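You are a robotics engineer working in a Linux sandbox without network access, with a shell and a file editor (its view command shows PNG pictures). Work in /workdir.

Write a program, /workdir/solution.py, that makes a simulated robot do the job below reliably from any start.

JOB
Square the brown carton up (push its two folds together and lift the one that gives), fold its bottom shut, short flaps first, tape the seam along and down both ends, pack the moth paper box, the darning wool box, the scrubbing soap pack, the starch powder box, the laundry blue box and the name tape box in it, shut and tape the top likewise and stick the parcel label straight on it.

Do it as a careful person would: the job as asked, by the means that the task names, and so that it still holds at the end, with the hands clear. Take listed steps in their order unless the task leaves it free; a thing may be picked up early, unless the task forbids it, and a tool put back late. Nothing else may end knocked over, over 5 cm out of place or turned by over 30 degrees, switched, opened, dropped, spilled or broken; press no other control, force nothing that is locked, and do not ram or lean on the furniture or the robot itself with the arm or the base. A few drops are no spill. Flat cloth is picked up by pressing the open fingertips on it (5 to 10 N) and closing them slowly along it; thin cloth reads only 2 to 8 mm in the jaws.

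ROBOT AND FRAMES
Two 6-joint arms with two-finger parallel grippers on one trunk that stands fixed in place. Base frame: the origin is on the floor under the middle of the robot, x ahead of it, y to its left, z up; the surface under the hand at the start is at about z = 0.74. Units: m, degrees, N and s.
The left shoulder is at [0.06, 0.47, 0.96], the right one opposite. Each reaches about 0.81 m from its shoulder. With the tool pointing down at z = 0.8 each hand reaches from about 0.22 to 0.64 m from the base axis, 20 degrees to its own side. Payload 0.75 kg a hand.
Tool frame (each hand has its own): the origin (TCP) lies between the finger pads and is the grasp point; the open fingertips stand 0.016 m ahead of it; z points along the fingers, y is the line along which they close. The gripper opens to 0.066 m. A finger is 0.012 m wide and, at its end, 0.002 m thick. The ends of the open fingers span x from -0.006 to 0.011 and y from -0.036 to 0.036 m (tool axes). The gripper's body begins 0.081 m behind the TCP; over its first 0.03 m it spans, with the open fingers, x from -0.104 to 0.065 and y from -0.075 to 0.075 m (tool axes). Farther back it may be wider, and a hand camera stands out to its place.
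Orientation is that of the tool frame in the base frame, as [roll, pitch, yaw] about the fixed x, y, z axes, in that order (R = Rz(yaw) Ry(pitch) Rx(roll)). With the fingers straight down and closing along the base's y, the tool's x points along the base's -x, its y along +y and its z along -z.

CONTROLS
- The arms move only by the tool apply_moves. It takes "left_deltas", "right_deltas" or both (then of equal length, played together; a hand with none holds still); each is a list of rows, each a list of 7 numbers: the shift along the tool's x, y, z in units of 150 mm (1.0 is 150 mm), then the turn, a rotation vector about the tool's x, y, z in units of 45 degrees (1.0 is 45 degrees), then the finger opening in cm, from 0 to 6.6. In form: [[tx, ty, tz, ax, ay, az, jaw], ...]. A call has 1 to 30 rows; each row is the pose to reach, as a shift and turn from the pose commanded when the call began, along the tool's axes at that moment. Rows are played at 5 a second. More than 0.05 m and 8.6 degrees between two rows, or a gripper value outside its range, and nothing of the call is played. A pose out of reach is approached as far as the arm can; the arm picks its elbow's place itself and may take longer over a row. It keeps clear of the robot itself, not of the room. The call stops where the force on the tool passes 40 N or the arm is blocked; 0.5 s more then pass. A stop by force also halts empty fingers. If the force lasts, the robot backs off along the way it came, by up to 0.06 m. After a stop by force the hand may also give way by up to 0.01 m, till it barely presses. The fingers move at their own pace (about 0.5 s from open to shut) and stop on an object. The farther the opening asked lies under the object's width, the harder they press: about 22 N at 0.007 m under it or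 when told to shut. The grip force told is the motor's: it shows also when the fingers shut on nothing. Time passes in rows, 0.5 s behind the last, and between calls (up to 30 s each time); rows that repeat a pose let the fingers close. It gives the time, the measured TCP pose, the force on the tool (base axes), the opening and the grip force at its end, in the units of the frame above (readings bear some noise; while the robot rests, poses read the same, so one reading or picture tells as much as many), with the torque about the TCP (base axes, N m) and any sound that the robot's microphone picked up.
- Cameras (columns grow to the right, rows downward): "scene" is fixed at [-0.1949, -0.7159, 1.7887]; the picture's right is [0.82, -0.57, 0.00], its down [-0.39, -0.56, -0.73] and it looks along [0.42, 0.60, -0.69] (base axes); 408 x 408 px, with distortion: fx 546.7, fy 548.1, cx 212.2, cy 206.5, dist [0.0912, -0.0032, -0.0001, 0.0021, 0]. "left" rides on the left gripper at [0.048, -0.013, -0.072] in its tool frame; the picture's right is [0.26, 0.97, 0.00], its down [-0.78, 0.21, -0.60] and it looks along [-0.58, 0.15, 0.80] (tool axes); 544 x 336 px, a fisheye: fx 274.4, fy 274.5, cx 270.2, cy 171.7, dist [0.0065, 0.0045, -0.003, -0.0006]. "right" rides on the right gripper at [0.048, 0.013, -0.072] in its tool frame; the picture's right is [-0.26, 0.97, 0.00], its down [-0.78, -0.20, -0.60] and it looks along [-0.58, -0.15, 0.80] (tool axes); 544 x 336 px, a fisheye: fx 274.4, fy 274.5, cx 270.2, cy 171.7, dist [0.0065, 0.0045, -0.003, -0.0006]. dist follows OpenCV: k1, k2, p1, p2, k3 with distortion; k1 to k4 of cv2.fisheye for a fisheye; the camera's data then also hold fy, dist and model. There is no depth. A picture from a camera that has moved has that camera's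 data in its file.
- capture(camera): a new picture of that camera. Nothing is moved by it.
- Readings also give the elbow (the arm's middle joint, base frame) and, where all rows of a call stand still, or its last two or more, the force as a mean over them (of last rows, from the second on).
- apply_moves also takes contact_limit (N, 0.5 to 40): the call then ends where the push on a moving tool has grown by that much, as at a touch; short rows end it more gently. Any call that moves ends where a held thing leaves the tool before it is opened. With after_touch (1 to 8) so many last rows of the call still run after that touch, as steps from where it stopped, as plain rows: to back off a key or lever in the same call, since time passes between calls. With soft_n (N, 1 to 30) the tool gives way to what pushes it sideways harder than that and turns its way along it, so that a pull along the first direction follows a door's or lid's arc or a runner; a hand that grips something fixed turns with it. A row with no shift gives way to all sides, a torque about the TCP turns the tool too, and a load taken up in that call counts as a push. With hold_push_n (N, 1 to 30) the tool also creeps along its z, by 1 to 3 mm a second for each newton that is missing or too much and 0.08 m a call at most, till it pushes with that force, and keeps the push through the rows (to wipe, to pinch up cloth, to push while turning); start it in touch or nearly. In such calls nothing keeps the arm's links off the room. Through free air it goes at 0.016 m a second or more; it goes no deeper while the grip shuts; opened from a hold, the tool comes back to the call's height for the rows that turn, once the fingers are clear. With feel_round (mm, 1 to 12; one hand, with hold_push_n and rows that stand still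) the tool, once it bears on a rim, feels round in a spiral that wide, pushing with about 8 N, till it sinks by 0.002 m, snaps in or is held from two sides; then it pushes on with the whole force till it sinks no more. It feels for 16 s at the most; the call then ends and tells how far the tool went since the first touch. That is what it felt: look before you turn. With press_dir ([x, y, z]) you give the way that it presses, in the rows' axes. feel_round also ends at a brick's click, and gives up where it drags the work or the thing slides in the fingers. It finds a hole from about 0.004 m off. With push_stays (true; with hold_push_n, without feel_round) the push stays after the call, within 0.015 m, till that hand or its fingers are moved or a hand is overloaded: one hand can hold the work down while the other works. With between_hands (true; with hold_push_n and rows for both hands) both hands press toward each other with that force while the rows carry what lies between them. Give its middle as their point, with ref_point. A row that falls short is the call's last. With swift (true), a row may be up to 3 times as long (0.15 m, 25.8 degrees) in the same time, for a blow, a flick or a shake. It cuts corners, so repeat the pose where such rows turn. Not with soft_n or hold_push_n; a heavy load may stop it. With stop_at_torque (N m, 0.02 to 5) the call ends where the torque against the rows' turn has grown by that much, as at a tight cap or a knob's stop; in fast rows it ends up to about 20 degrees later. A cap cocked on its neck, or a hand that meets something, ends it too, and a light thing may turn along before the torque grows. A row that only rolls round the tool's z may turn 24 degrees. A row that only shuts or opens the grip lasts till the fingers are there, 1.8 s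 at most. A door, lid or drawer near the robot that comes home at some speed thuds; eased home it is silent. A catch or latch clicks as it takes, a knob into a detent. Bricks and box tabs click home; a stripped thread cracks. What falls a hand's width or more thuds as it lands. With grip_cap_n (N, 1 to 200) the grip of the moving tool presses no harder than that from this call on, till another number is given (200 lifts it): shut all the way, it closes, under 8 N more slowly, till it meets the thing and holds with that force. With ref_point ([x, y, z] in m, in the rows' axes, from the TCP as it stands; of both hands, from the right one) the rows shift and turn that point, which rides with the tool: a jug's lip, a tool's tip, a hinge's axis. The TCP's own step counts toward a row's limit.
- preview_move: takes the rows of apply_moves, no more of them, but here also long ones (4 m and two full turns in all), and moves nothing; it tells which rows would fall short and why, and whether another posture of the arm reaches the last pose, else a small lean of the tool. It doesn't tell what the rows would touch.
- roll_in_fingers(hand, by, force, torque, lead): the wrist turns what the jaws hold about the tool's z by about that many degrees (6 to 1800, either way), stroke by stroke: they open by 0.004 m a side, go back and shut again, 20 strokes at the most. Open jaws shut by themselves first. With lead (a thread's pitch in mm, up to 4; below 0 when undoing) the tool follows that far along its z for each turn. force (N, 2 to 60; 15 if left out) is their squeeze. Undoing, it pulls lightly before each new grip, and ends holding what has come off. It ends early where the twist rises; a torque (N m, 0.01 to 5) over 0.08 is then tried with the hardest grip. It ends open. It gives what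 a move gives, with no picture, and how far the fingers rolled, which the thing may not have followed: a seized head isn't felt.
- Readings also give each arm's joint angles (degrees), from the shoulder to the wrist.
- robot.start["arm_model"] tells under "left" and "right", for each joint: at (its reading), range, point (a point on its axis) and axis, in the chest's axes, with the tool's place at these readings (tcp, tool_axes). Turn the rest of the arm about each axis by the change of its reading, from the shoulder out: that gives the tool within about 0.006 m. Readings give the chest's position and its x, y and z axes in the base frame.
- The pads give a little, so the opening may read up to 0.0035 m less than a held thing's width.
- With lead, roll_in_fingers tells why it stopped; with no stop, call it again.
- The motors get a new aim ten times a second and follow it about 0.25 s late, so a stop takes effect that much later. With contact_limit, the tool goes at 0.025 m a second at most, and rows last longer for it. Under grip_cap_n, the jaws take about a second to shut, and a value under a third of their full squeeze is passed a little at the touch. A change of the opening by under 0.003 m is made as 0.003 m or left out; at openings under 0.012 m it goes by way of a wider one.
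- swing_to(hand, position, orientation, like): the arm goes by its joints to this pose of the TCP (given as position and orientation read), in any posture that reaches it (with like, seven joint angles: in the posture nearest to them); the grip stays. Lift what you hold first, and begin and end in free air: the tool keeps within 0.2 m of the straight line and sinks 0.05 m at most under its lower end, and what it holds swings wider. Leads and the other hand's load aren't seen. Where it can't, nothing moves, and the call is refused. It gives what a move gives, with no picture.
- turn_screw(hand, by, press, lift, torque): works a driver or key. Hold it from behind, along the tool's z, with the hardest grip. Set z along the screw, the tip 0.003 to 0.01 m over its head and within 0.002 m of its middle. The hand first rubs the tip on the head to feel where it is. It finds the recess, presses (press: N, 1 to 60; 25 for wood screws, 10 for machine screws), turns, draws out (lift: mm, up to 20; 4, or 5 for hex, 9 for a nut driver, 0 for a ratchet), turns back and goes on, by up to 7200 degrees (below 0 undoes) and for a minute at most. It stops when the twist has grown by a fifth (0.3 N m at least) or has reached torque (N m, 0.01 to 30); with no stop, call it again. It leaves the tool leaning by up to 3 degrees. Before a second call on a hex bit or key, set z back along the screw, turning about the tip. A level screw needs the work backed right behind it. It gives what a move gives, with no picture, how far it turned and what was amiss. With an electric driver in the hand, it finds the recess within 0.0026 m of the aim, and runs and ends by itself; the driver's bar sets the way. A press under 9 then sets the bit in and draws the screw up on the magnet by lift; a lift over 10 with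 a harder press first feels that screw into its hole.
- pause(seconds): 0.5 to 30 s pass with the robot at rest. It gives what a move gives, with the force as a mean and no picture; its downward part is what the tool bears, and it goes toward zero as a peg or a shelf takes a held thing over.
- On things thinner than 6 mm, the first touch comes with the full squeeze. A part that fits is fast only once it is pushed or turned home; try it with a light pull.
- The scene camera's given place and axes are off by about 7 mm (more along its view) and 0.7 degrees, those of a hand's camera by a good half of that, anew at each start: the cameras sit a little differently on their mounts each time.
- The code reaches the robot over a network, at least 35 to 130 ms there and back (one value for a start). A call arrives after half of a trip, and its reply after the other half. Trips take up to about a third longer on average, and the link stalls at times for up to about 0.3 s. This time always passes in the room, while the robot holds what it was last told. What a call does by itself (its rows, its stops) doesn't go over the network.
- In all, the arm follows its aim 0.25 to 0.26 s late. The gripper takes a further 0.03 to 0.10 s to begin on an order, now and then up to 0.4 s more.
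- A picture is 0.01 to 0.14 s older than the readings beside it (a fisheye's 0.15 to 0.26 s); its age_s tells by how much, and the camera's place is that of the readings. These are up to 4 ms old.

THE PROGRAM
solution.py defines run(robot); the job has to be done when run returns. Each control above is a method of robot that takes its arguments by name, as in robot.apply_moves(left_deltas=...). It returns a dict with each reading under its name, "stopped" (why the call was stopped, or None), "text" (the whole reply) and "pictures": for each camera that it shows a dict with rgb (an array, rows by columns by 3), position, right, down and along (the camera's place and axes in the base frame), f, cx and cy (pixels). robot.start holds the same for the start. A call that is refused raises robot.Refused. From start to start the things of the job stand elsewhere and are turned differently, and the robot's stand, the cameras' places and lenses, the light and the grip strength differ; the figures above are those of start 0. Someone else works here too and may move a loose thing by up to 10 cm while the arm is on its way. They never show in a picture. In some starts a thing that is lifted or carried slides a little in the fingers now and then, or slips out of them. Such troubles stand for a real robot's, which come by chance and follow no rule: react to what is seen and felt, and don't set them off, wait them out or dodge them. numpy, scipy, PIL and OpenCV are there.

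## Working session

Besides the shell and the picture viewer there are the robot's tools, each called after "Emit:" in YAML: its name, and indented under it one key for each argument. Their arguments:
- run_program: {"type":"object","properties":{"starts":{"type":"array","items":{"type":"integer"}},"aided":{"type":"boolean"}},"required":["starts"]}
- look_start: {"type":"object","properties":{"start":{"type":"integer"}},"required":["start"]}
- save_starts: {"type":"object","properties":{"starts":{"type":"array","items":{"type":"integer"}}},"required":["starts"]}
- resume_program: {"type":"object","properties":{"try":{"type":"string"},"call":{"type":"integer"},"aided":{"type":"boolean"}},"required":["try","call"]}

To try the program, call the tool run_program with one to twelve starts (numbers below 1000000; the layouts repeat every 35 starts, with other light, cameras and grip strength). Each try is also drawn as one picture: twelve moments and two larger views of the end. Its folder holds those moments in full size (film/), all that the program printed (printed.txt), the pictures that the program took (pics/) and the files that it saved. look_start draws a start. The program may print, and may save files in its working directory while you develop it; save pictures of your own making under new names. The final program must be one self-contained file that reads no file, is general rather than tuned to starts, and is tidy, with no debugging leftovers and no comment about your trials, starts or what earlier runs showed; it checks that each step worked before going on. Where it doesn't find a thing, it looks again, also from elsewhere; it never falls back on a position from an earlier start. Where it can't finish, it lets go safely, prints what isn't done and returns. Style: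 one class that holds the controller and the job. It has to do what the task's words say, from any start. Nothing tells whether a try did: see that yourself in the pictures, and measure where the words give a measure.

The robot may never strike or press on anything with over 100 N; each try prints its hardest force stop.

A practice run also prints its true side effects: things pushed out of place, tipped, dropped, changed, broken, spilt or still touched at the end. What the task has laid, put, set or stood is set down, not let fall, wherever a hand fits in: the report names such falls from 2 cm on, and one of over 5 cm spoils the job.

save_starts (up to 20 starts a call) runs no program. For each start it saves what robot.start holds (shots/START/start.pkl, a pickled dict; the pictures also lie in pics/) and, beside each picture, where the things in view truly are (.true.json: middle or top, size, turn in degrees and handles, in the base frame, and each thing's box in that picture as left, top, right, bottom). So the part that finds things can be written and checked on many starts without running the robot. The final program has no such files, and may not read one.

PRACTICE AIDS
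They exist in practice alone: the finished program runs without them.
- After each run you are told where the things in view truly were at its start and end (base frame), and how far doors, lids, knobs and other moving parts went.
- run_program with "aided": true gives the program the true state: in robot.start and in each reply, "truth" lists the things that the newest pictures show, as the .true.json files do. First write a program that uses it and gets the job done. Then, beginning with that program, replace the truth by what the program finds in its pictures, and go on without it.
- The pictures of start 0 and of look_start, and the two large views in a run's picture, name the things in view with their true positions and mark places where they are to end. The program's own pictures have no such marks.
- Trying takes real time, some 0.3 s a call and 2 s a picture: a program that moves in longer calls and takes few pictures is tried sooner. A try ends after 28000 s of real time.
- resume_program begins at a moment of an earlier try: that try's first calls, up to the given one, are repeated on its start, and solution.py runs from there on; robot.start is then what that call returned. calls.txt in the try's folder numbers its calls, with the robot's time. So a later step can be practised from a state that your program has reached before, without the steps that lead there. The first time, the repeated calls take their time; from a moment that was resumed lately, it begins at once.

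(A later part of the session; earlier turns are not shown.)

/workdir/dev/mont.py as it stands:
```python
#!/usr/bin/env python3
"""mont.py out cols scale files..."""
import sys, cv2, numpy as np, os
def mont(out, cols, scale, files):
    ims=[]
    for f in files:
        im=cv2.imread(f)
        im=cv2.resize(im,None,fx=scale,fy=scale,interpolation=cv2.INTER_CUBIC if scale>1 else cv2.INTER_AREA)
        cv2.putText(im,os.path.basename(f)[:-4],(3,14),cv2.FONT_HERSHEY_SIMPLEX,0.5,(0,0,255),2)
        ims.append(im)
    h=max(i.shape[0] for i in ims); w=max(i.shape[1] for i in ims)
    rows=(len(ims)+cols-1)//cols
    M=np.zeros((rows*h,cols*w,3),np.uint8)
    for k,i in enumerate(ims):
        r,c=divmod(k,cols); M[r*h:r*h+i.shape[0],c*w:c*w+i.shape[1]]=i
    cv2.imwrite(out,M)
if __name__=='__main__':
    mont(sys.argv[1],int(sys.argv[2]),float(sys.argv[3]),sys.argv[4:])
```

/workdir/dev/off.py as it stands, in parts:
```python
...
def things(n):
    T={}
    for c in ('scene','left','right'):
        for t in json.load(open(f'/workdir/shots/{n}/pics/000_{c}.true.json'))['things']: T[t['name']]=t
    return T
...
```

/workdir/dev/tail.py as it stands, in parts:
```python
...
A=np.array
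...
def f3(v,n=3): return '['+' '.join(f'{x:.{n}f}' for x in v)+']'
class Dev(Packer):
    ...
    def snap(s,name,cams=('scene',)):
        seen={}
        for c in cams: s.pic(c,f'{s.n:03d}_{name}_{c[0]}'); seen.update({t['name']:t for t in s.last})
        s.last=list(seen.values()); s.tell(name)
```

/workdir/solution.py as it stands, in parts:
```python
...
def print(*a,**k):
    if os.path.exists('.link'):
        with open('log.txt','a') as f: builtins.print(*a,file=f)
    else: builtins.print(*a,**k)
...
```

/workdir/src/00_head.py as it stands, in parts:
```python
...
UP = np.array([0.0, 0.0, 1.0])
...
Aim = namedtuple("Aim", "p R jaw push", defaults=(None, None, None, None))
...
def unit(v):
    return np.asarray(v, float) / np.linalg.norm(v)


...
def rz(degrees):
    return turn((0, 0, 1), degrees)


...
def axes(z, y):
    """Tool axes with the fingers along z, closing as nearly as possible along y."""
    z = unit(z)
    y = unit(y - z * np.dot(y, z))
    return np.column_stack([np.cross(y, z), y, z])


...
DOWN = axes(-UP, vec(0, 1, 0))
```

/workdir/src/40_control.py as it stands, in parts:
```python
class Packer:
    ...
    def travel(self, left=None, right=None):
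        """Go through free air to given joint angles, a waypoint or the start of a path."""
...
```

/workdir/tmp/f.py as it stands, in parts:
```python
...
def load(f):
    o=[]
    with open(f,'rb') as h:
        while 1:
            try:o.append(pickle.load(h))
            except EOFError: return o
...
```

```bash
cd /workdir; cat src/40_control.py; cat dev/tail.py dev/mk.sh dev/logs.sh
```

```text
class Packer:
    """The controller of both arms and the steps of the job."""

    def __init__(self, robot):
        self.robot = robot
        self.now = robot.start
        self.arm = {hand: SimpleNamespace(jaw=6.6, load=None, held=np.zeros((0, 3))) for hand in HANDS}
        self.blocks = {"table": Block(vec(0.6, 0), 0, (3, 3), TABLE + 0.06),
                       "stand": Block(vec(-0.2, 0), 0, (0.76, 1.4), TABLE + 0.1),
                       "board": Block(vec(0.9, 0), 0, (0.44, 1.0), TABLE + 0.33)}
        for hand in HANDS:
            self.rest(hand)

    # ------------------------------------------------------------ motion

    def call(self, name, **arguments):
        reply = getattr(self.robot, name)(**arguments)
        if "left_position" in reply:
            self.now = reply
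        return reply

    def pose(self, hand):
        R = Rotation.from_euler("xyz", self.now[hand + "_orientation"], degrees=True).as_matrix()
        return vec(*self.now[hand + "_position"]), R

    def point(self, hand, offset):
        p, R = self.pose(hand)
        return p + R @ np.asarray(offset, float)

    def joints(self, hand):
        return np.delete(vec(*self.now[hand + "_joint angles"]), 2)

    def width(self, hand):
        return self.now[hand + "_width"]

    def rest(self, hand):
        """Take the place where the arm has come to rest as its goal."""
        arm = self.arm[hand]
        arm.p, arm.R = self.pose(hand)
        arm.q, arm.push, arm.way, arm.trim = self.joints(hand), np.zeros(3), np.zeros(6), np.zeros(6)
        arm.command = self.lead(hand, arm.q, arm.way, arm.push)

    def lead(self, hand, q, way, push):
        """The pose to command so that the soft joints come to rest at q and press with `push`."""
        arm = self.arm[hand]
        give = sag(hand, q)
        if arm.load is not None:
            give = give + yielding(hand, q, -UP * arm.load[0], arm.load[1])
        friction = JOINT_FRICTION + FRICTION_PER_SAG * np.abs(give)
        return forward(hand, q - give + way * friction + yielding(hand, q, push) + arm.trim)

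    def play(self, tracks, **options):
        """Play rows of (joint angles, opening, push) for one or both hands; tells why they were stopped."""
        commands = {hand: [] for hand in tracks}
        for rows in zip(*tracks.values()):
            last = {hand: (commands[hand] or [self.arm[hand].command])[-1] for hand in tracks}
            goal = {}
            for hand, (q, jaw, push) in zip(tracks, rows):
                arm = self.arm[hand]
                arm.way = np.clip(arm.way + np.clip(2 * (q - arm.q) / 0.3, -2, 2), -1, 1)
                arm.q, arm.jaw, arm.push = q, jaw, push
                goal[hand] = self.lead(hand, q, arm.way, push)
            spin = {hand: rotvec(last[hand][1].T @ goal[hand][1]) for hand in tracks}
            count = max(1 + int(max(np.linalg.norm(goal[hand][0] - last[hand][0]) / 0.049,
                                    np.linalg.norm(spin[hand]) / 8.4)) for hand in tracks)
            for hand in tracks:
                p, R = last[hand][:2]
                commands[hand] += [(p + t * (goal[hand][0] - p), R @ from_rotvec(t * spin[hand]), self.arm[hand].jaw)
                                   for t in np.arange(1, count + 1) / count]
        for first in range(0, len(next(iter(commands.values()))), 30):
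            rows = {}
            for hand in tracks:
                arm, part = self.arm[hand], commands[hand][first:first + 30]
                p, R = arm.command
                rows[hand + "_deltas"] = [[*map(float, R.T @ (there - p) / 0.15),
                                           *map(float, rotvec(R.T @ turned) / 45), float(jaw)]
                                          for there, turned, jaw in part]
                arm.command = part[-1][:2]
                arm.p, arm.R = forward(hand, arm.q)
            reply = self.call("apply_moves", **rows, **options)
            stopped = reply["stopped"] or ("out of reach" in reply["text"] and "out of reach")
            if stopped:
                for hand in tracks:
                    self.rest(hand)
                return stopped
        return None

    def move(self, left=None, right=None, step=0.03, swivel=5.5, **options):
        """Move one or both hands in straight lines through a waypoint each, or through lists of equal length."""
        paths = {hand: [path] if isinstance(path, Aim) else path
                 for hand, path in zip(HANDS, (left, right)) if path is not None}
        tracks = {hand: [] for hand in paths}
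        last = {hand: Aim(arm.p, arm.R, arm.jaw, arm.push) for hand, arm in self.arm.items() if hand in paths}
        for aims in zip(*paths.values()):
            goal = {hand: Aim(*(old if new is None else new for old, new in zip(last[hand], target)))
                    for hand, target in zip(paths, aims)}
            spin = {hand: rotvec(last[hand].R.T @ goal[hand].R) for hand in paths}
            count = max(1, *(int(np.ceil(max(np.linalg.norm(goal[hand].p - last[hand].p) / step,
                                             np.linalg.norm(spin[hand]) / swivel,
                                             np.linalg.norm(goal[hand].push - last[hand].push) / 3) - 1e-6))
                             for hand in paths))
            for hand, track in tracks.items():
                a, b = last[hand], goal[hand]
                for t in np.arange(1, count + 1) / count:
                    q = nearest(hand, track[-1][0] if track else self.arm[hand].q,
                                a.p + t * (b.p - a.p), a.R @ from_rotvec(t * spin[hand]))
                    track.append((q, b.jaw, a.push + t * (b.push - a.push)))
            last = goal
        return self.play(tracks, **options)

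    def go(self, hand, path, **options):
        return self.move(**{hand: path}, **options)

    def shift(self, hand, by, jaw=None, push=None, **options):
        return self.go(hand, Aim(self.arm[hand].p + by, None, jaw, push), **options)

    def posture(self, hand, path):
        """The joint angles at the start of a path from which the arm follows all of it best."""
        def merit(start):
            q, least = start, margin(start)
            for a, b in zip(path, path[1:]):
                spin = rotvec(a.R.T @ b.R)
                count = 1 + int(max(np.linalg.norm(b.p - a.p) / 0.03, np.linalg.norm(spin) / 10))
                for t in np.arange(1, count + 1) / count:
                    q = nearest(hand, q, a.p + t * (b.p - a.p), a.R @ from_rotvec(t * spin))
                    least = min(least, margin(q))
            return 30 * min(least, 15) - np.abs(start - self.arm[hand].q).max()
        return max(postures(hand, path[0].p, path[0].R), key=merit)

    def room(self, hand, q):
        """How far the hand and what it holds stay from all else."""
        p, R = forward(hand, q)
        points = p + np.vstack([HULL, self.arm[hand].held]) @ R.T
        other = links(OTHER[hand], self.arm[OTHER[hand]].q)
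        others = np.vstack([other[0] + np.vstack([HULL, self.arm[OTHER[hand]].held]) @ other[1].T,
                            np.linspace(other[2], other[3], 6)])
        return min(np.linalg.norm(points[:, None] - others, axis=2).min() - 0.03,
                   *(block.distance(points) for block in self.blocks.values()))

    def route(self, hand, goal):
        """Corners of a way through free air, in joint angles."""
        start = self.arm[hand].q
        ways = []
        for lift in (0, 12, 25, 40):
            first, last = (q - vec(0, min(lift, q[1] + 95), 0, 0, 0, 0) for q in (start, goal))
            if start[4] * goal[4] > 0:
                ways += [[first, goal], [last, goal], [first, last, goal]]
            for wrists in ((start, goal), (start, start, goal, goal)):
                high = [np.concatenate([READY, q[3:]]) for q in wrists]
                if start[4] * goal[4] <= 0:
                    for q in high[len(high) // 2 - 1:len(high) // 2 + 1]:
                        q[4] = np.copysign(20, q[4])
                ways.append([first, *high, last, goal])
        wanted = min(0.03, self.room(hand, start) - 0.004, self.room(hand, goal) - 0.004)
        best = -np.inf, None
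        for way in sorted(ways, key=lambda way: np.abs(np.diff([start, *way], axis=0))[:, :3].max(axis=1).sum()):
            least = min(self.room(hand, q) for a, b in zip([start, *way], way)
                        for q in np.linspace(a, b, 2 + int(np.abs((b - a) * JOINT_SWEEP).max() / 4)))
            if least >= wanted:
                return way
            best = max(best, (least, way), key=lambda pair: pair[0])
        return best[1]

    def travel(self, left=None, right=None):
        """Go through free air to given joint angles, a waypoint or the start of a path."""
        for hand, target in zip(HANDS, (left, right)):
            if target is None:
                continue
            arm = self.arm[hand]
            if not isinstance(target, np.ndarray):
                path = [target] if isinstance(target, Aim) else target
                target = self.posture(hand, path)
                arm.jaw = arm.jaw if path[0].jaw is None else path[0].jaw
            arm.trim, track, q = np.zeros(6), [], arm.q
            for corner in self.route(hand, target):
                if q[4] * corner[4] <= 0:
                    self.follow(hand, track)
                    self.swing(hand, corner)
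                    track = []
                else:
                    poses = [forward(hand, between) for between in np.linspace(q, corner, 13)]
                    pace = max(max(np.linalg.norm(b[0] - a[0]) / 0.044, np.linalg.norm(rotvec(a[1].T @ b[1])) / 7.5)
                               for a, b in zip(poses, poses[1:]))
                    track += list(np.linspace(q, corner, 1 + int(np.ceil(max(12 * pace, np.abs(corner - q).max() / 8)))))[1:]
                q = corner
            self.follow(hand, track or [target])

    def follow(self, hand, track):
        arm = self.arm[hand]
        stopped = track and self.play({hand: [(q, arm.jaw, np.zeros(3)) for q in track]})
        if stopped:
            raise Failed(f"the {hand} arm was held up on its way: {stopped}")

    def swing(self, hand, q):
        """Turn the joints straight to q, which may lie beyond the stretched wrist."""
        arm = self.arm[hand]
        arm.way = np.sign(q - arm.q)
        arm.command = self.lead(hand, q, arm.way, np.zeros(3))
        self.call("swing_to", hand=hand, position=arm.command[0].tolist(), like=np.insert(q, 2, 0).tolist(),
                  orientation=Rotation.from_matrix(arm.command[1]).as_euler("xyz", degrees=True).tolist())
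        arm.q, arm.push = q, np.zeros(3)
        arm.p, arm.R = forward(hand, q)

    def settle(self, *hands, tolerance=0.0012, tries=2):
        """Take out what the joints lack of their goal."""
        for _ in range(tries):
            tracks = {}
            for hand in hands:
                arm = self.arm[hand]
                if np.linalg.norm(arm.p - self.pose(hand)[0]) > tolerance:
                    lack = arm.q - nearest(hand, arm.q, *self.pose(hand))
                    lack[np.abs(lack) < 0.08] = 0
                    arm.way = np.clip(arm.way + SLACK * np.sign(lack), -1, 1)
                    arm.trim = np.clip(arm.trim + 0.8 * lack, -3, 3)
                    tracks[hand] = [(arm.q, arm.jaw, arm.push)] * 2
            if not tracks:
                return
            self.play(tracks)

    def grip(self, hand, jaw, rows=4, **options):
        return self.go(hand, [Aim(jaw=jaw)] * rows, **options)

    def touch(self, hand, by, limit=5):
        """Move until the tool meets something; tells whether it did."""
        return bool(self.shift(hand, by, step=0.004, contact_limit=limit))


# ======================================================================= practice only
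import pickle, json, os, builtins, traceback
A=np.array
def print(*a,**k):
    if os.path.exists('.link'):
        with open('log.txt','a') as f: builtins.print(*a,file=f)
    else: builtins.print(*a,**k)
def f3(v,n=3): return '['+' '.join(f'{x:.{n}f}' for x in v)+']'
class Dev(Packer):
    def __init__(s,robot,state=None):
        s.n=0; s.T={}; s.last=[]; s.loud=True; Packer.__init__(s,robot); s.note(robot.start)
        if state:
            s.__dict__.update(pickle.load(open('/workdir/runs/'+state+'.state','rb'))); s.loud=True
            s.blocks.update({k:Block(*b) for k,b in getattr(s,'B',{}).items()})
            for a in s.arm.values(): a.__dict__.setdefault('held',np.zeros((0,3)))
    def note(s,r):
        for t in r.get('truth') or []: s.T[t['name']]=t
    def call(s,name,**kw):
        r=Packer.call(s,name,**kw); s.n+=1; s.note(r)
        if name=='apply_moves':
            x=[l for l in r['text'].split('\n') if not l.startswith(('time','left_','right_','chest','left joints allow','right joints allow','stops so far'))]
            if x and 'as much as was asked' not in x[0]: print('  >>',s.n,' | '.join(x)[:150])
        return r
    def play(s,tracks,**kw):
        for h,t in tracks.items():
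            Q=A([s.arm[h].q]+[x[0] for x in t]); w=[]
            if min(margin(q) for q in Q)<1.5: w.append('LIMIT '+f3(min(Q,key=margin),0))
            if np.abs(np.diff(Q,axis=0)).max()>25: w.append('JUMP')
            if max(stretch(h,*forward(h,q)) for q in Q)>REACH-1e-4: w.append('REACH')
            if w: print('  !!',s.n,h,*w)
        q0={h:nearest(h,s.arm[h].q,*s.pose(h)) for h in tracks}; st=Packer.play(s,tracks,**kw)
        with open('data.pkl','ab') as f:
            for h in tracks: a=s.arm[h]; pickle.dump(dict(n=s.n,h=h,st=st,rows=len(tracks[h]),q=a.q,way=a.way,trim=a.trim,push=a.push,q0=q0[h],qm=nearest(h,a.q,*s.pose(h)),qc=nearest(h,a.q,*a.command),F=s.now[h+'_wrist_force']),f)
        return st
    def save(s,name):
        pickle.dump({k:v for k,v in s.__dict__.items() if k not in('robot','now','blocks')}|{'B':{k:tuple(b) for k,b in s.blocks.items()}},open(name+'.state','wb')); print('CHECKPOINT',name,'call',s.n)
    def show(s,tag='',hands=HANDS):
        for h in ([hands] if isinstance(hands,str) else hands):
            p,R=s.pose(h); a=s.arm[h]
            print(f"{s.n} {tag} {h[0].upper()} p{f3(p)} e{f3((p-a.p)*1000,0)} r{f3(rotvec(R@a.R.T),0)} F{f3(s.now[h+'_wrist_force'],0)} w{s.width(h)*1000:.1f} q{f3(a.q[3:],0)}")
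    def pic(s,cam,name=None):
        r=s.call('capture',camera=cam); p=r['pictures'][cam]
        if name: s.keep(p,name,r.get('truth'))
        s.last=r.get('truth') or []
        return p
    def keep(s,p,name,truth=None):
        cv2.imwrite(f'{name}.png',p['rgb'][:,:,::-1]); json.dump({k:(v.tolist() if hasattr(v,'tolist') else v) for k,v in p.items() if k!='rgb'}|{'truth':truth,'read':{k:v for k,v in s.now.items() if k.startswith(('left_','right_'))}},open(name+'.json','w'))
    def tell(s,tag=''):
        o=[]
        for t in s.last:
            n=t['name']
            if n=='brown carton': o.append(f"C{f3(t['centre'])} yaw{t['yaw']} tilt{t['tilt']}")
            elif n.startswith('brown carton') and 'now' in t: o.append(''.join(w[:2] for w in n.split()[2:4])+f"={t['now']:.0f}")
            elif n=='brown carton inside': o.append('in'+f3(t['top'])+f" y{t['yaw']:.0f}")
            elif n=='red tape gun' and t['centre'][2]>0.772: o.append(f"G{f3(t['centre'])} yaw{t['yaw']} tilt{t['tilt']} h{t.get('handles')}")
        print('   T',tag,' '.join(sorted(o)))
    def wall(s):
        a=[180-t['now'] if 'back' in t['name'] else t['now'] for t in s.last if t['name'].endswith('wall') and 'now' in t]
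        return a[0] if a else -1
    def snap(s,name,cams=('scene',)):
        seen={}
        for c in cams: s.pic(c,f'{s.n:03d}_{name}_{c[0]}'); seen.update({t['name']:t for t in s.last})
        s.last=list(seen.values()); s.tell(name)
#!/bin/bash
# src/*.py + practice subclass + helper experiments + stdin -> solution.py
cd /workdir; cat src/*.py dev/tail.py dev/exp.py - > solution.py; python3 -c "import solution"
#!/bin/bash
# logs of the newest run number (all starts); N = lines
cd /workdir; n=$(ls runs | sort | tail -1 | cut -d_ -f1); for R in runs/${n}_*; do echo "== $R"; cut -c1-${W:-170} $R/log.txt | tail -${N:-60}; grep -A12 Traceback $R/printed.txt | tail -8; done
```

```bash
cd /workdir; cat dev/exp.py; cat dev/off.py
```

```text
def flat_truth(d):
    t=d.T['brown carton']; Y=rz(t['yaw']+90); s,e=-Y[:,1],Y[:,0]; c=A(t['centre'],float); c[2]=TABLE
    return c,s,e,Y
CORNER=(-0.003,0,0.016); TIP=(0.0025,0,0.016); ZERO=np.zeros(3)
def opening(d,zone=-0.03,h=0.002,F=22,shift=0.08,lt=18,rt=22):
    c,s,e,Y=flat_truth(d); RL=Y@rx(-lt)@rz(-90)@DOWN; RR=Y@rx(rt)@rz(90)@DOWN
    L=c-0.12*s+zone*e; R=c+0.29*s+zone*e
    d.travel(aim(L-0.008*s+0.12*UP,RL,CORNER,0),aim(R+0.01*s+0.12*UP,RR,CORNER,0))
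    d.move(aim(L-0.008*s+0.025*UP,RL,CORNER),aim(R+0.01*s+0.025*UP,RR,CORNER)); d.settle(*HANDS); d.show('settled')
    d.touch('left',-0.04*UP); d.touch('right',-0.04*UP); z0=d.point('right',CORNER)[2]; tl=d.point('left',CORNER)
    d.move(Aim(push=-3*UP),Aim(d.arm['right'].p+0.008*UP)); R[2]=z0+h
    d.go('right',[aim(R+0.01*s,RR,CORNER),aim(R+0.005*s,RR,CORNER)],step=0.004); d.settle('right')
    d.go('right',aim(R-0.012*s,RR,CORNER,None,-3*s),step=0.004); tr=d.point('right',CORNER); print('h',round(tr[2]-z0,4)); tr[2]=R[2]
    d.move(Aim(push=s*F*0.6-3*UP),aim(tr,RR,CORNER,None,-s*F)); gap=lambda:np.linalg.norm(d.point('left',CORNER)-d.point('right',CORNER)); g0=gap()
    tr=tr-0.005*s
    rad=lambda t:s*cosd(t)+UP*sind(t)
    arc=lambda t:tr+0.17*(rad(t)-rad(2))
    def go(t,f,lt,lz,sh,rt,tag):
        Rl=turn(e,-lt)@RL; Rr=turn(e,rt)@RR; o=s*shift*sh; u=unit(arc(t)-tl)
        d.move(aim(tl+UP*lz+o,Rl,CORNER,None,u*f*0.85),aim(arc(t)+o,Rr,CORNER,None,-u*f),step=0.008,swivel=3); d.pic('scene')
        print(f'  {tag} t{t} lt{lt} rt{rt} wall {d.wall():.1f} dgap {(gap()-g0)*1000:.1f}',f3(d.now['right_wrist_force'],0))
    go(14,F,0,0.004,0,0,'lift')
    for lt_,rt_ in ((-10,-10),(8,-10),(8,8),(-10,8),(0,0)):
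        if d.wall()>6: break
        go(14,F,lt_,0.006,0,rt_,'rock')
    for a in [(24,12,0,0.006,0,0),(35,7,0,0.008,0,0),(55,4,8,0.012,0.5,8),(75,3,18,0.015,1,16),(97,2,28,0.015,1,23)]: go(*a,'arc')
    d.show('held'); d.geo=(c,s,e,Y,d.point('right',CORNER),zone); d.save('b')
def overbend(d,top=154,press=6):
    c,s,e,Y,C,zone=d.geo; rad=lambda t:s*cosd(t)+UP*sind(t)
    d.go('left',[Aim(d.arm['left'].p-0.03*s+0.02*UP,push=ZERO),Aim(d.arm['left'].p-0.07*s+0.2*UP)]); d.snap('lone'); t0=d.wall()
    RT=Y@rx(-35)@DOWN; P=C-0.055*s-zone*e; P[2]=TABLE+0.177
    d.go('left',[aim(P-0.1*s+0.06*UP,RT,TIP),aim(P+0.02*UP,RT,TIP)]); d.touch('left',-0.05*UP); P=d.point('left',TIP); print('top',f3(P))
    d.go('left',Aim(push=-press*UP)); d.shift('right',0.04*s+0.03*UP,push=ZERO); d.snap('top'); t0=d.wall()
    d.shift('right',0.08*s+0.08*UP)
    arc=lambda t:P+0.17*(rad(t)-rad(t0))
    for T in ([105,115,125],[135,145,top]):
        d.go('left',[aim(arc(t),RT,TIP,None,-UP*(press if t<130 else 3)) for t in T],step=0.01); d.snap('o%d'%T[-1]); d.show('','left')
    d.go('left',[aim(arc(t),RT,TIP,None,-UP*1) for t in range(top-8,99,-8)],step=0.015); d.shift('left',0.06*UP,push=ZERO); d.snap('rest'); d.save('c')
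def box_truth(d):
    """centre and axes (s left->right, e bottom->top, n front->back) from whichever walls are in view"""
    T={t['name'][13:]:t for t in d.last if t['name'].startswith('brown carton')}
    for k in T: 
        if 'centre' in T[k] and k.endswith('wall') or k=='': print('     ',k,T[k].get('centre'),T[k].get('axis'),T[k].get('pivot'),T[k].get('yaw'),T[k].get('tilt'))
def tumble(d,c,s,c2,F=8,tilt=30,phi=(-45,45),yaw=0,jaws=(0,6.6),lift=0.915,drop=0.012):
    """hold the carton (centre c) between its short walls and turn its near side up"""
    far=np.cross(UP,s); left=-s; half=0.1235; P={}
    def pose(h,a,centre,gap,f,y=0):
        w=s*(1 if h=='left' else -1); o=far*sind(a)+UP*cosd(a); z=cosd(tilt)*w-sind(tilt)*o; x=-(cosd(tilt)*o+sind(tilt)*w)
        Y=rz(y); R=Y@np.column_stack([x,np.cross(z,x),z]); w=Y@w
        return aim(centre-w*(half+gap),R,CORNER,jaws[HANDS.index(h)],w*f)
    both=lambda *a:[pose(h,*a) for h in HANDS]
    d.travel(*both(phi[0],c+0.13*UP,0.05,0)); d.move(*both(phi[0],c,0.025,0)); d.settle(*HANDS)
    d.move(*both(phi[0],c,0,0),step=0.008); d.move(*both(phi[0],c,0,F)); d.show('hold'); d.snap('hold')
    hi=(c+c2)/2; hi[2]=lift; mid=c.copy(); mid[2]=max(c[2]+0.015,lift-0.02)
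    seq=[both(phi[0],mid,0,F)]+[both(phi[0]+(phi[1]-phi[0])*t,np.r_[(c+(c2-c)*t)[:2],lift],0,F,yaw*t) for t in np.linspace(0.1,1,10)]
    d.move(*map(list,zip(*seq[:6])),step=0.015); d.snap('half'); d.move(*map(list,zip(*seq[6:])),step=0.015); d.show('turned'); d.snap('turned')
    d.move(*both(phi[1],c2+0.004*UP,0,F,yaw),step=0.008); d.move(*both(phi[1],c2-0.002*UP,0,F,yaw),step=0.004); d.show('down'); d.snap('down')
    d.move(*both(phi[1],c2,0,0,yaw)); d.move(*both(phi[1],c2,0.03,0,yaw),step=0.01); d.move(*both(phi[1],c2+0.1*UP,0.07,0,yaw)); d.snap('free'); box_truth(d)
def wallz(d): return [(t['name'][13:15],t['centre']) for t in d.last if t['name'].endswith('wall')]
def sq(h,s,a,tilt,centre,gap,f,jaw=6.6,half=0.1235):
    """hand h on the short wall; a = roll about s (0: D405 up), tilt about tool y (+: hand toward the D405 side)"""
    far=np.cross(UP,s); w=s*(1 if h=='left' else -1); o=far*sind(a)+UP*cosd(a); z=cosd(tilt)*w-sind(tilt)*o; x=-(cosd(tilt)*o+sind(tilt)*w)
    return aim(centre-w*(half+gap),np.column_stack([x,np.cross(z,x),z]),TIP,jaw,w*f)
def centre_truth(d):
    T={t['name'][13:]:t for t in d.last if t['name'].startswith('brown carton')}
    if 'left wall' in T and 'right wall' in T:
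        l,r=A(T['left wall']['centre']),A(T['right wall']['centre']); return (l+r)/2,unit((r-l)*[1,1,0])
    print('no walls',list(T))
def pair(seq): return [list(x) for x in zip(*seq)]
def quarter(d,c,s,c2,s2,up=0.05,F=13,jaw=4.5,t0=0,t1=10):
    """lying carton (centre c) -> upside down at c2"""
    yaw=wrap(heading(s2)-heading(s))
    def at(u,lift,gap,f,h2=0):
        a=90*u; ss=rz(yaw*u)@s; far=np.cross(UP,ss); cc=c+(c2-c)*u; cc[2]=TABLE+0.136*sind(a)+0.0885*cosd(a)+lift
        H=cc+up*(UP*cosd(a)+far*sind(a))
        return [sq(h,ss,a-90,t0+(t1-t0)*u,H,gap,f,jaw) for h in HANDS]
    turn_=[at(u,0.015,0,F) for u in np.linspace(0,1,10)]
    d.travel(*pair([at(0,0.12,0.04,0),at(0,0,0.02,0)]+turn_)); d.move(*at(0,0,0.02,0)); d.settle(*HANDS)
    d.move(*at(0,0,0,0),step=0.008); d.move(*at(0,0,0,F)); d.show('hold')
    d.move(*pair(turn_[:5]),step=0.015); d.snap('half'); d.move(*pair(turn_[5:]),step=0.015); d.snap('turned'); print(wallz(d))
    d.move(*at(1,0,0,F),step=0.005); d.show('down'); d.move(*at(1,0,0,0)); d.move(*at(1,0,0.03,0),step=0.01); d.move(*at(1,0.1,0.06,0)); d.snap('free'); print(wallz(d))
def flap_aim(c,w,z0,ang,r,tilt,f=0,jaw=0,half=0.1185,along=0,flip=False):
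    """tip on the outside of the flap whose wall faces -w"""
    x=unit(cosd(tilt)*w+sind(tilt)*UP); z=sind(tilt)*w-cosd(tilt)*UP
    if flip: x=-x
    u=UP*cosd(ang)+w*sind(ang); nrm=-w*cosd(ang)+UP*sind(ang); P=c-w*half+np.cross(UP,w)*along; P[2]=z0
    return aim(P+r*u+0.006*nrm,np.column_stack([x,np.cross(z,x),z]),TIP,jaw,-nrm*f)
def reachable(h,f,limit=0.585):
    """f(lean) -> Aim; the least lean that keeps the wrist within reach"""
    ls=sorted(range(-60,61,5),key=abs)
    ok=[l for l in ls if stretch(h,*f(l)[:2])<limit]
    return ok[0] if ok else min(ls,key=lambda l:stretch(h,*f(l)[:2]))
def flap2(c,w,z0,half,ang,r,tilt,lean=0,f=0,along=0,fork=0):
    """tip on the outside of the flap that folds toward w. fork: open fingers across the flap, sign picks the camera side"""
    t=np.cross(UP,w); x=unit(cosd(tilt)*w+sind(tilt)*UP); z=sind(tilt)*w-cosd(tilt)*UP; R=turn(x,lean)@np.column_stack([x,np.cross(z,x),z]); off=TIP
    if fork: R=R@rz(90*fork); off=(0.0025,0.035*fork,0.016)
    u=UP*cosd(ang)+w*sind(ang); nrm=-w*cosd(ang)+UP*sind(ang); P=c-w*half+t*along; P[2]=z0
    return aim(P+r*u+0.004*nrm,R,off,6.6 if fork else 0,-nrm*f)
def short_flaps(d,c,s,z0,hold=3):
    W=dict(zip(HANDS,(s,-s))); L={h:reachable(h,lambda l:flap2(c,W[h],z0,0.1185,-25,0.075,20,l)) for h in HANDS}; print('lean',L)
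    both=lambda a,r,t,f=0,k=1:[flap2(c,W[h],z0,0.1185,a,r,t,L[h]*k,f) for h in HANDS]
    path=[both(t,0.06,20,4*(t>0),1-t/120) for t in range(0,121,15)]+[both(135,0.06,10,5,0),both(152,0.06,3,5,0)]
    d.travel(*pair([both(-25,0.075,20)]+path)); d.settle(*HANDS); d.move(*pair(path),step=0.012); d.call('pause',seconds=hold); d.snap('over'); d.show()
    d.move(*pair([both(t,0.06,10,0,0) for t in (135,120,105,90,70)]+[both(20,0.13,20)]),step=0.015); d.snap('short')
def edge_aim(c,w,z0,back,ang,f=0,lean=45,depth=0.02,along=0,r=0.085,half=0.0835,cam=1):
    """closed fingers lean toward `back`; their side bears on the top edge of the flap that folds toward w"""
    z=-back*sind(lean)-UP*cosd(lean); y=np.cross(UP,back)*cam; R=axes(z,y)
    u=UP*cosd(ang)+w*sind(ang); P=c-w*half-back*along; P[2]=z0
    k=np.clip((ang-35)/45,0,1)
    edge=P+r*u+z*depth/cosd(lean)-w*(0.004+0.42*depth/cosd(lean))
    face=P+0.06*u+0.003*(-w*cosd(ang)+UP*sind(ang))
    return aim(edge+k*(face-edge),R,TIP,0,f*(w*cosd(ang)*0.6-UP*max(sind(ang),0.3)))
def fork_aim(c,s,along,z,f=0,jaw=6.6,lean=45):
    P=c+along*s; P[2]=z; return aim(P,axes(s*sind(lean)-UP*cosd(lean),np.cross(UP,-s)),TIP,jaw,-UP*f)
def long_flaps(d,c,s,z0,hold=10):
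    n=np.cross(UP,s); both=lambda a,f=0,**k:[edge_aim(c,-n,z0,-s,a,f,**k),edge_aim(c,n,z0,s,a,f,cam=1,**k)]
    path=[both(a,6*(a>0)) for a in range(0,91,10)]
    d.travel(*pair([both(-10,r=0.15)]+path)); d.move(*both(-10)); d.settle(*HANDS)
    for k in (slice(0,4),slice(4,7),slice(7,10)):
        d.move(*pair(path[k]),step=0.012); d.snap('long'); d.show()
    d.call('pause',seconds=hold); d.snap('held')
    d.move(*pair([both(a) for a in (80,70,60,50,40,30)]+[both(20,r=0.15)]),step=0.015); d.snap('free')
def gunK(b=41): u=A([-cosd(b),0,sind(b)]); v=A([0,1.,0]); return np.column_stack([u,v,np.cross(u,v)])
def gun_aim(roller,t,alpha,push=None,b=41,L=0.201,jaw=0):
    u=-(cosd(alpha)*t+sind(alpha)*UP); v=-sind(alpha)*t+cosd(alpha)*UP; G=np.column_stack([u,v,np.cross(u,v)])
    return Aim(A(roller)-u*L+0.0335*v,G@gunK(b).T,jaw,push)
def pick_gun(d,centre,yaw,u=-0.055):
    G=rz(yaw); R=G@DOWN; p=A(centre)+G@A([u,-0.0175,-0.003])
    d.travel(right=Aim(p+0.14*UP,R,6.6)); d.settle('right'); d.snap('above',['right']); d.go('right',Aim(p+0.04*UP)); d.settle('right'); d.go('right',Aim(p),step=0.01); d.settle('right'); d.grip('right',0,6); d.show('grip','right')
    a=d.arm['right']; K=gunK(); a.load=(3.5,0.085*K[:,0]); a.held=A([(0.2,0,0),(0.1,0.07,0),(0.1,-0.045,0),(-0.1,0,0)])@K.T
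    d.shift('right',0.05*UP,step=0.006); d.shift('right',0.16*UP,step=0.012); d.show('lifted','right')
def others(d): return [t for t in d.last if not t['name'].startswith(('brown carton','goal')) and not t['name'].endswith(('box','pack','label','feeder'))]
def roller_truth(d):
    g=[t for t in d.last if t['name']=='red tape gun']
    if not g: return None
    g=g[0]; w=(d.pose('right')[1]@gunK())[:,2]; m=A(g['centre'])-A(g['handles'][0]); u=turn(w,-10.6)@unit(m); v=np.cross(w,u)
    return A(g['centre'])+0.142*u-0.051*v, np.degrees(np.arctan2(-u[2],-u@np.cross(w,UP)))
def rt(d,c,s,tag=''):
    d.pic('right'); r=roller_truth(d); n=np.cross(UP,s); p,R=d.pose('right'); m=p+R@gunK()@A([0.201,-0.0335,0]); L=lambda x:f3([(x-c)@s*1000,(x-c)@n*1000,x[2]*1000],0)
    print(d.n,tag,'true',r and (L(r[0]),round(r[1])),'read',L(m),'F',f3(d.now['right_wrist_force'],0),'w',round(d.width('right')*1000,1))
def put_gun(d,centre,yaw,u=-0.055):
    G=rz(yaw); R=G@DOWN; p=A(centre)+G@A([u,-0.0175,-0.003]); U=G[:,0]
    arc=lambda b:Aim(p+0.2*(UP*sind(b)+U*(1-cosd(b))),R)
    d.travel(right=Aim(arc(41).p+0.1*UP,R)); d.go('right',Aim(arc(41).p+0.02*UP)); d.settle('right')
    d.go('right',[arc(b) for b in (41,30,20,10,0)],step=0.01); a=d.arm['right']; a.load=None; a.held=np.zeros((0,3)); d.show('put','right')
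    d.grip('right',5,3); d.shift('right',0.15*UP); d.snap('put',['right']); print(others(d))
"""offline access to the program's pieces"""
import glob,json,pickle,sys
exec(''.join(open(f).read() for f in sorted(glob.glob('/workdir/src/*.py'))+['/workdir/dev/tail.py','/workdir/dev/exp.py']))
def start(n): return pickle.load(open(f'/workdir/shots/{n}/start.pkl','rb'))
def things(n):
    T={}
    for c in ('scene','left','right'):
        for t in json.load(open(f'/workdir/shots/{n}/pics/000_{c}.true.json'))['things']: T[t['name']]=t
    return T
def loadpic(path):
    p=json.load(open(path[:-4]+'.json'))
    for k in ['position','right','down','along','dist']: p[k]=A(p[k])
    p['rgb']=cv2.imread(path)[:,:,::-1].copy(); return p
def topview(p,z=0.74,x=(0.0,0.95),y=(-0.7,0.7),res=0.004):
    X,Y=np.meshgrid(np.arange(x[1],x[0],-res),np.arange(y[1],y[0],-res),indexing='ij')
    return sample(p['rgb'],project(p,np.stack([X,Y,np.full_like(X,z)],-1))), (lambda q:(int(round((y[1]-q[1])/res)),int(round((x[1]-q[0])/res))))
def tile(ims,cols,path='/workdir/tmp/m.png'):
    h=max(i.shape[0] for i in ims); w=max(i.shape[1] for i in ims); out=np.zeros((h*-(-len(ims)//cols),w*cols,3),np.uint8)
    for k,i in enumerate(ims): out[k//cols*h:k//cols*h+i.shape[0],k%cols*w:k%cols*w+i.shape[1]]=i
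    cv2.imwrite(path,out[:,:,::-1])
def track(h,path):
    res=[]
    for q in postures(h,*path[0][:2]):
        Q=[q]; st=0
        for a,b in zip(path,path[1:]):
            sp=rotvec(a.R.T@b.R)
            for t in np.linspace(0.2,1,5):
                p,R=a.p+t*(b.p-a.p),a.R@from_rotvec(t*sp); Q.append(nearest(h,Q[-1],p,R)); st=max(st,stretch(h,p,R))
        Q=A(Q); res.append((min(margin(q) for q in Q),np.abs(Q[:,4]).min(),st,Q))
    return res
```

View /workdir/start0/pics/000_scene.png

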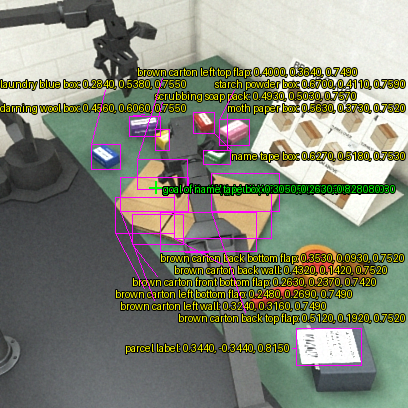

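```bash
cd /workdir; ls runs | tail -12; ls runs/048_start5 runs/048_start5/pics | head -60; cat solution.py | sed -n '/^def run/,$p'; python3 - <<'E'
import json
d=json.load(open('shots/5/pics/000_scene.true.json'))
for t in d['things']: print(t)
print([k for k in d])
E
```

```text
037_start5
038_start5
039_start5
040_start5
041_start5
042_start5
043_start5
044_start5
045_start5
046_start5
047_start5
048_start5
runs/048_start5:
177_put_r.json
177_put_r.png
181_see_r.json
181_see_r.png
182_see_s.json
182_see_s.png
calls.txt
data.pkl
film
film.png
half.state
laid.state
log.txt
pics
printed.txt
solution.py

runs/048_start5/pics:
179_right.json
179_right.png
182_right.json
182_right.png
184_right.json
184_right.png
186_right.json
186_right.png
188_right.json
188_right.png
190_right.json
190_right.png
192_right.json
192_right.png
194_right.json
194_right.png
196_right.json
196_right.png
198_right.json
198_right.png
201_right.json
201_right.png
203_right.json
203_right.png
205_right.json
205_right.png
221_right.json
221_right.png
226_right.json
226_right.png
227_scene.json
227_scene.png
def run(robot):
    d=Dev(robot,'047_start5/gun'); z0=TABLE+0.186; c=A([0.412,0.004,0]); s=rz(-88)[:,0]; t=-s
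    P=lambda a,z:c+a*s+UP*z; g=lambda a,z,al,f=ZERO:gun_aim(P(a,z),t,al,f)
    for w in [(0.13,0.88,105),(0.12,0.88,105,t*4),(0.115,0.88,105,t*6),(0.115,0.9,105,t*6),(0.115,0.925,105,t*6),(0.12,0.94,105,t*4),(0.12,0.96,105),(0.09,0.96,105),(0.09,0.945,105,-5*UP),(0.05,0.945,110,-5*UP),(0.0,0.945,115,-5*UP),(-0.02,0.945,115,-5*UP)]:
        d.go('right',g(*w),step=0.006); rt(d,c,s,str(w[:2]))
    d.save('laid')
    for z in (0.98,1.02,1.04,1.06,1.08,1.1): d.go('right',g(-0.02,z,115),step=0.01); print(z)
    d.go('right',g(0.2,1.1,110)); put_gun(d,[0.593,-0.318,0.769],-2)
    d.shift('left',0.1*UP,push=ZERO); d.shift('left',0.1*t); d.save('half')
    d.travel(right=Aim(A([0.41,-0.2,0.98]),axes(A([0,0.8,-0.6]),A([-1.,0,0])),6.6)); d.snap('see',['right','scene'])
{'name': 'brown carton', 'centre': [0.403, 0.074, 0.742], 'size': [0.24, 0.101, 0.004], 'yaw': -79.0, 'tilt': 0, 'foot_top_z': [0.74, 0.743]}
{'name': 'moth paper box', 'centre': [0.477, 0.498, 0.752], 'size': [0.09, 0.054, 0.024], 'yaw': 127.0, 'tilt': 0, 'foot_top_z': [0.74, 0.764], 'box': [167, 94, 193, 116]}
{'name': 'brown carton inside', 'top': [0.359, 0.066, 0.828], 'size': [0.228, 0.158], 'yaw': -79.0}
{'name': 'darning wool box', 'centre': [0.687, 0.393, 0.755], 'size': [0.088, 0.05, 0.03], 'yaw': 31.0, 'tilt': 0, 'foot_top_z': [0.74, 0.77], 'box': [225, 95, 249, 121]}
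{'name': 'scrubbing soap pack', 'centre': [0.443, 0.347, 0.757], 'size': [0.085, 0.052, 0.034], 'yaw': 75.0, 'tilt': 0, 'foot_top_z': [0.74, 0.774], 'box': [177, 124, 192, 149]}
{'name': 'starch powder box', 'centre': [0.604, 0.106, 0.759], 'size': [0.08, 0.05, 0.038], 'yaw': -163.0, 'tilt': 0, 'foot_top_z': [0.74, 0.778], 'box': [234, 161, 260, 187]}
{'name': 'laundry blue box', 'centre': [0.366, 0.48, 0.755], 'size': [0.075, 0.048, 0.03], 'yaw': -98.0, 'tilt': 0, 'foot_top_z': [0.74, 0.77], 'box': [148, 105, 163, 127]}
{'name': 'name tape box', 'centre': [0.585, 0.244, 0.753], 'size': [0.07, 0.042, 0.026], 'yaw': 147.0, 'tilt': 0, 'foot_top_z': [0.74, 0.766], 'box': [218, 139, 237, 155]}
{'name': 'parcel label', 'centre': [0.446, -0.499, 0.815], 'size': [0.076, 0.114, 0.0], 'yaw': -71.0, 'tilt': 0, 'foot_top_z': [0.814, 0.816], 'box': [262, 337, 310, 392]}
{'name': 'brown carton front bottom flap', 'centre': [0.311, 0.057, 0.742], 'handles': [[0.269, 0.089, 0.742]], 'moves': 'turns', 'axis': [-0.18, 0.98, 0.0], 'pivot': [0.353, 0.065, 0.742], 'now': 0.0, 'shut_open': [90.0, 0.0], 'box': [164, 215, 194, 248]}
{'name': 'brown carton left bottom flap', 'centre': [0.308, 0.092, 0.749], 'handles': [[0.279, 0.059, 0.75]], 'moves': 'turns', 'axis': [0.18, -0.98, 0.03], 'pivot': [0.351, 0.1, 0.749], 'now': 0.0, 'shut_open': [90.0, 0.0], 'box': [163, 185, 195, 230]}
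{'name': 'brown carton back bottom flap', 'centre': [0.342, -0.11, 0.752], 'handles': [[0.315, -0.155, 0.752]], 'moves': 'turns', 'axis': [0.18, -0.98, 0.0], 'pivot': [0.384, -0.102, 0.752], 'now': 0.0, 'shut_open': [90.0, 0.0], 'box': [174, 219, 232, 290]}
{'name': 'brown carton left wall', 'centre': [0.396, 0.109, 0.749], 'moves': 'turns', 'axis': [-0.98, -0.18, 0.0], 'pivot': [0.412, 0.025, 0.75], 'now': 2.0, 'shut_open': [90.0, 0.0], 'box': [177, 174, 218, 218]}
{'name': 'brown carton back wall', 'centre': [0.434, -0.093, 0.752], 'moves': 'turns', 'axis': [-0.98, -0.18, 0.0], 'pivot': [0.456, -0.211, 0.75], 'now': 178.0, 'shut_open': [90.0, 0.0], 'box': [194, 205, 258, 277]}
{'name': 'brown carton left top flap', 'centre': [0.485, 0.125, 0.749], 'handles': [[0.519, 0.132, 0.749]], 'moves': 'turns', 'axis': [-0.18, 0.98, -0.03], 'pivot': [0.442, 0.117, 0.749], 'now': 0.0, 'shut_open': [90.0, 0.0], 'box': [197, 160, 237, 204]}
{'name': 'brown carton front top flap', 'centre': [0.495, 0.092, 0.742], 'handles': [[0.529, 0.098, 0.742]], 'moves': 'turns', 'axis': [0.18, -0.98, 0.0], 'pivot': [0.453, 0.084, 0.742], 'now': 0.0, 'shut_open': [90.0, 0.0], 'box': [214, 160, 238, 205]}
['time_s', 'things']
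```

```bash
cd /workdir
python3 - <<'E'
exec(open('dev/off.py').read())
for n in range(35):
    T=things(n); l=T.get('parcel label'); g=T.get('red tape gun'); c=T['brown carton']
    its=[t for k,t in T.items() if k.endswith(('box','pack'))]
    far=max(np.hypot(t['centre'][0]-.06,t['centre'][1]-.47) for t in its)
    print(n,'C',f3(c['centre'][:2],2),c['yaw'],'L',l and (f3(l['centre'][:2],2),l['yaw']),'G',g and (f3(g['centre'][:2],2),g['yaw']),'far %.2f'%far,'miny %.2f'%min(t['centre'][1] for t in its),len(its))
E
dev/mk.sh <<'E'
def run(robot):
    d=Dev(robot,'048_start5/half'); L=A([0.446,-0.499,0.815]); u=rz(19)[:,0]; v=np.cross(UP,u)
    def look(name,eye,at):
        z=unit(at-eye); R0=axes(z,np.cross(z,UP)*-1); C=np.column_stack([[-0.26,0.97,0],[-0.78,-0.2,-0.6],[-0.58,-0.15,0.8]])
        W=np.column_stack([unit(np.cross(z,UP)),np.cross(z,unit(np.cross(z,UP))),z]); R=W@np.linalg.inv(C); R=Rotation.from_matrix(R).as_matrix()
        return Aim(eye-R@A([0.048,0.013,-0.072]),R,6.6)
    d.travel(right=Aim(L-0.06*u+0.08*UP,rz(19)@DOWN,6.6)); d.snap('top',['right','scene'])
    print([t for t in d.last if 'label' in t['name'] or 'feeder' in t['name']])
    d.travel(right=Aim(L-0.05*u+0.13*v+0.03*UP,axes(-v*0.5-UP*0.86,u),6.6)); d.snap('side',['right'])
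    d.travel(right=Aim(L-0.1*u+0.0*UP,rz(19)@DOWN,6.6)); d.snap('front',['right'])
E
```

```text
Traceback (most recent call last):
  File "<stdin>", line 3, in <module>
KeyError: 'brown carton'
```

Emit:
resume_program:
  try: "048_start5"
  call: 180
  aided: true

```text
start 5: the program ran to its end; ended at 321 s after 11 calls; force stops 0; side effects: none; picture: runs/049_start5/film.png
truly, at the start (base frame, m): brown carton middle [0.403, 0.074, 0.742], turned -79.0 degrees; moth paper box middle [0.477, 0.498, 0.752], turned 127.0 degrees; brown carton inside top [0.359, 0.066, 0.828], turned -79.0 degrees; darning wool box middle [0.687, 0.393, 0.755], turned 31.0 degrees; scrubbing soap pack middle [0.443, 0.347, 0.757], turned 75.0 degrees; starch powder box middle [0.604, 0.106, 0.759], turned -163.0 degrees; laundry blue box middle [0.366, 0.48, 0.755], turned -98.0 degrees; name tape box middle [0.585, 0.244, 0.753], turned 147.0 degrees; parcel label middle [0.446, -0.499, 0.815], turned -71.0 degrees; brown carton front bottom flap middle [0.311, 0.057, 0.742], turned to 0.0 degrees (shut 90.0, open 0.0); brown carton left bottom flap middle [0.308, 0.092, 0.749], turned to 0.0 degrees (shut 90.0, open 0.0); brown carton back bottom flap middle [0.342, -0.11, 0.752], turned to 0.0 degrees (shut 90.0, open 0.0); brown carton left wall middle [0.396, 0.109, 0.749], turned to 2.0 degrees (shut 90.0, open 0.0); brown carton back wall middle [0.434, -0.093, 0.752], turned to 178.0 degrees (shut 90.0, open 0.0); brown carton left top flap middle [0.485, 0.125, 0.749], turned to 0.0 degrees (shut 90.0, open 0.0); brown carton front top flap middle [0.495, 0.092, 0.742], turned to 0.0 degrees (shut 90.0, open 0.0)
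truly, at the end (base frame, m): brown carton middle [0.325, 0.0, 0.876], turned -88.0 degrees; moth paper box middle [0.477, 0.498, 0.752], turned 127.0 degrees; brown carton inside top [0.412, 0.004, 0.921], turned -88.0 degrees; darning wool box middle [0.687, 0.393, 0.755], turned 31.0 degrees; scrubbing soap pack middle [0.443, 0.347, 0.757], turned 75.0 degrees; starch powder box middle [0.604, 0.106, 0.759], turned -163.0 degrees; laundry blue box middle [0.366, 0.48, 0.755], turned -98.0 degrees; name tape box middle [0.585, 0.244, 0.753], turned 147.0 degrees; parcel label middle [0.446, -0.499, 0.815], turned -71.0 degrees; label feeder middle [0.47, -0.49, 0.777], turned -71.0 degrees; brown carton left bottom flap middle [0.409, 0.083, 0.923], turned to 90.0 degrees (shut 90.0, open 0.0); brown carton back bottom flap middle [0.456, 0.006, 0.927], turned to 90.3 degrees (shut 90.0, open 0.0); brown carton front bottom flap middle [0.368, 0.002, 0.927], turned to 90.2 degrees (shut 90.0, open 0.0); brown carton back wall middle [0.499, 0.008, 0.876], turned to 89.9 degrees (shut 90.0, open 0.0); brown carton right bottom flap middle [0.415, -0.075, 0.923], turned to 90.0 degrees (shut 90.0, open 0.0); brown carton front top flap middle [0.326, 0.0, 0.783], turned to 0.4 degrees (shut 90.0, open 0.0)
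truly, parts that move: brown carton front bottom flap turns from 90 (shut) to 0 (open) degrees: 0 at the start, 0 to 90.3 on the way, 90.2 at the end; brown carton left bottom flap turns from 90 (shut) to 0 (open) degrees: 0 at the start, 0 to 90 on the way, 90 at the end; brown carton back bottom flap turns from 90 (shut) to 0 (open) degrees: 0 at the start, 0 to 90.3 on the way, 90.3 at the end; brown carton left wall turns from 90 (shut) to 0 (open) degrees: 2 at the start, 2 to 2 on the way, 2 at the end; brown carton back wall turns from 90 (shut) to 0 (open) degrees: 178 at the start, 89.9 to 178 on the way, 89.9 at the end; brown carton left top flap turns from 90 (shut) to 0 (open) degrees: 0 at the start, 0 to 0 on the way, 0 at the end; brown carton front top flap turns from 90 (shut) to 0 (open) degrees: 0 at the start, 0 to 0.4 on the way, 0.4 at the end; brown carton right bottom flap turns from 90 (shut) to 0 (open) degrees: 90 at the start, 90 to 90 on the way, 90 at the end
```

```bash
cd /workdir; dev/logs.sh; R=runs/$(ls runs | tail -1); python3 dev/mont.py tmp/m.png 2 1 $R/*_[rs].png
```

```text
== runs/049_start5
   T top C[0.325 0.000 0.876] yaw-88.0 tilt90 babo=90 bawa=90 frbo=90 in[0.412 0.004 0.921] y-88 lebo=90 ribo=90
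[{'name': 'parcel label', 'centre': [0.446, -0.499, 0.815], 'size': [0.076, 0.114, 0.0], 'yaw': -71.0, 'tilt': 0, 'foot_top_z': [0.814, 0.816]}, {'name': 'label feeder', 
   T side C[0.325 0.000 0.876] yaw-88.0 tilt90 babo=90 bawa=90 frbo=90 in[0.412 0.004 0.921] y-88 lebo=90 ribo=90 riwa=90
   T front C[0.325 0.000 0.876] yaw-88.0 tilt90 babo=90 bawa=90 frbo=90 frto=0 in[0.412 0.004 0.921] y-88 lebo=90 ribo=90
```

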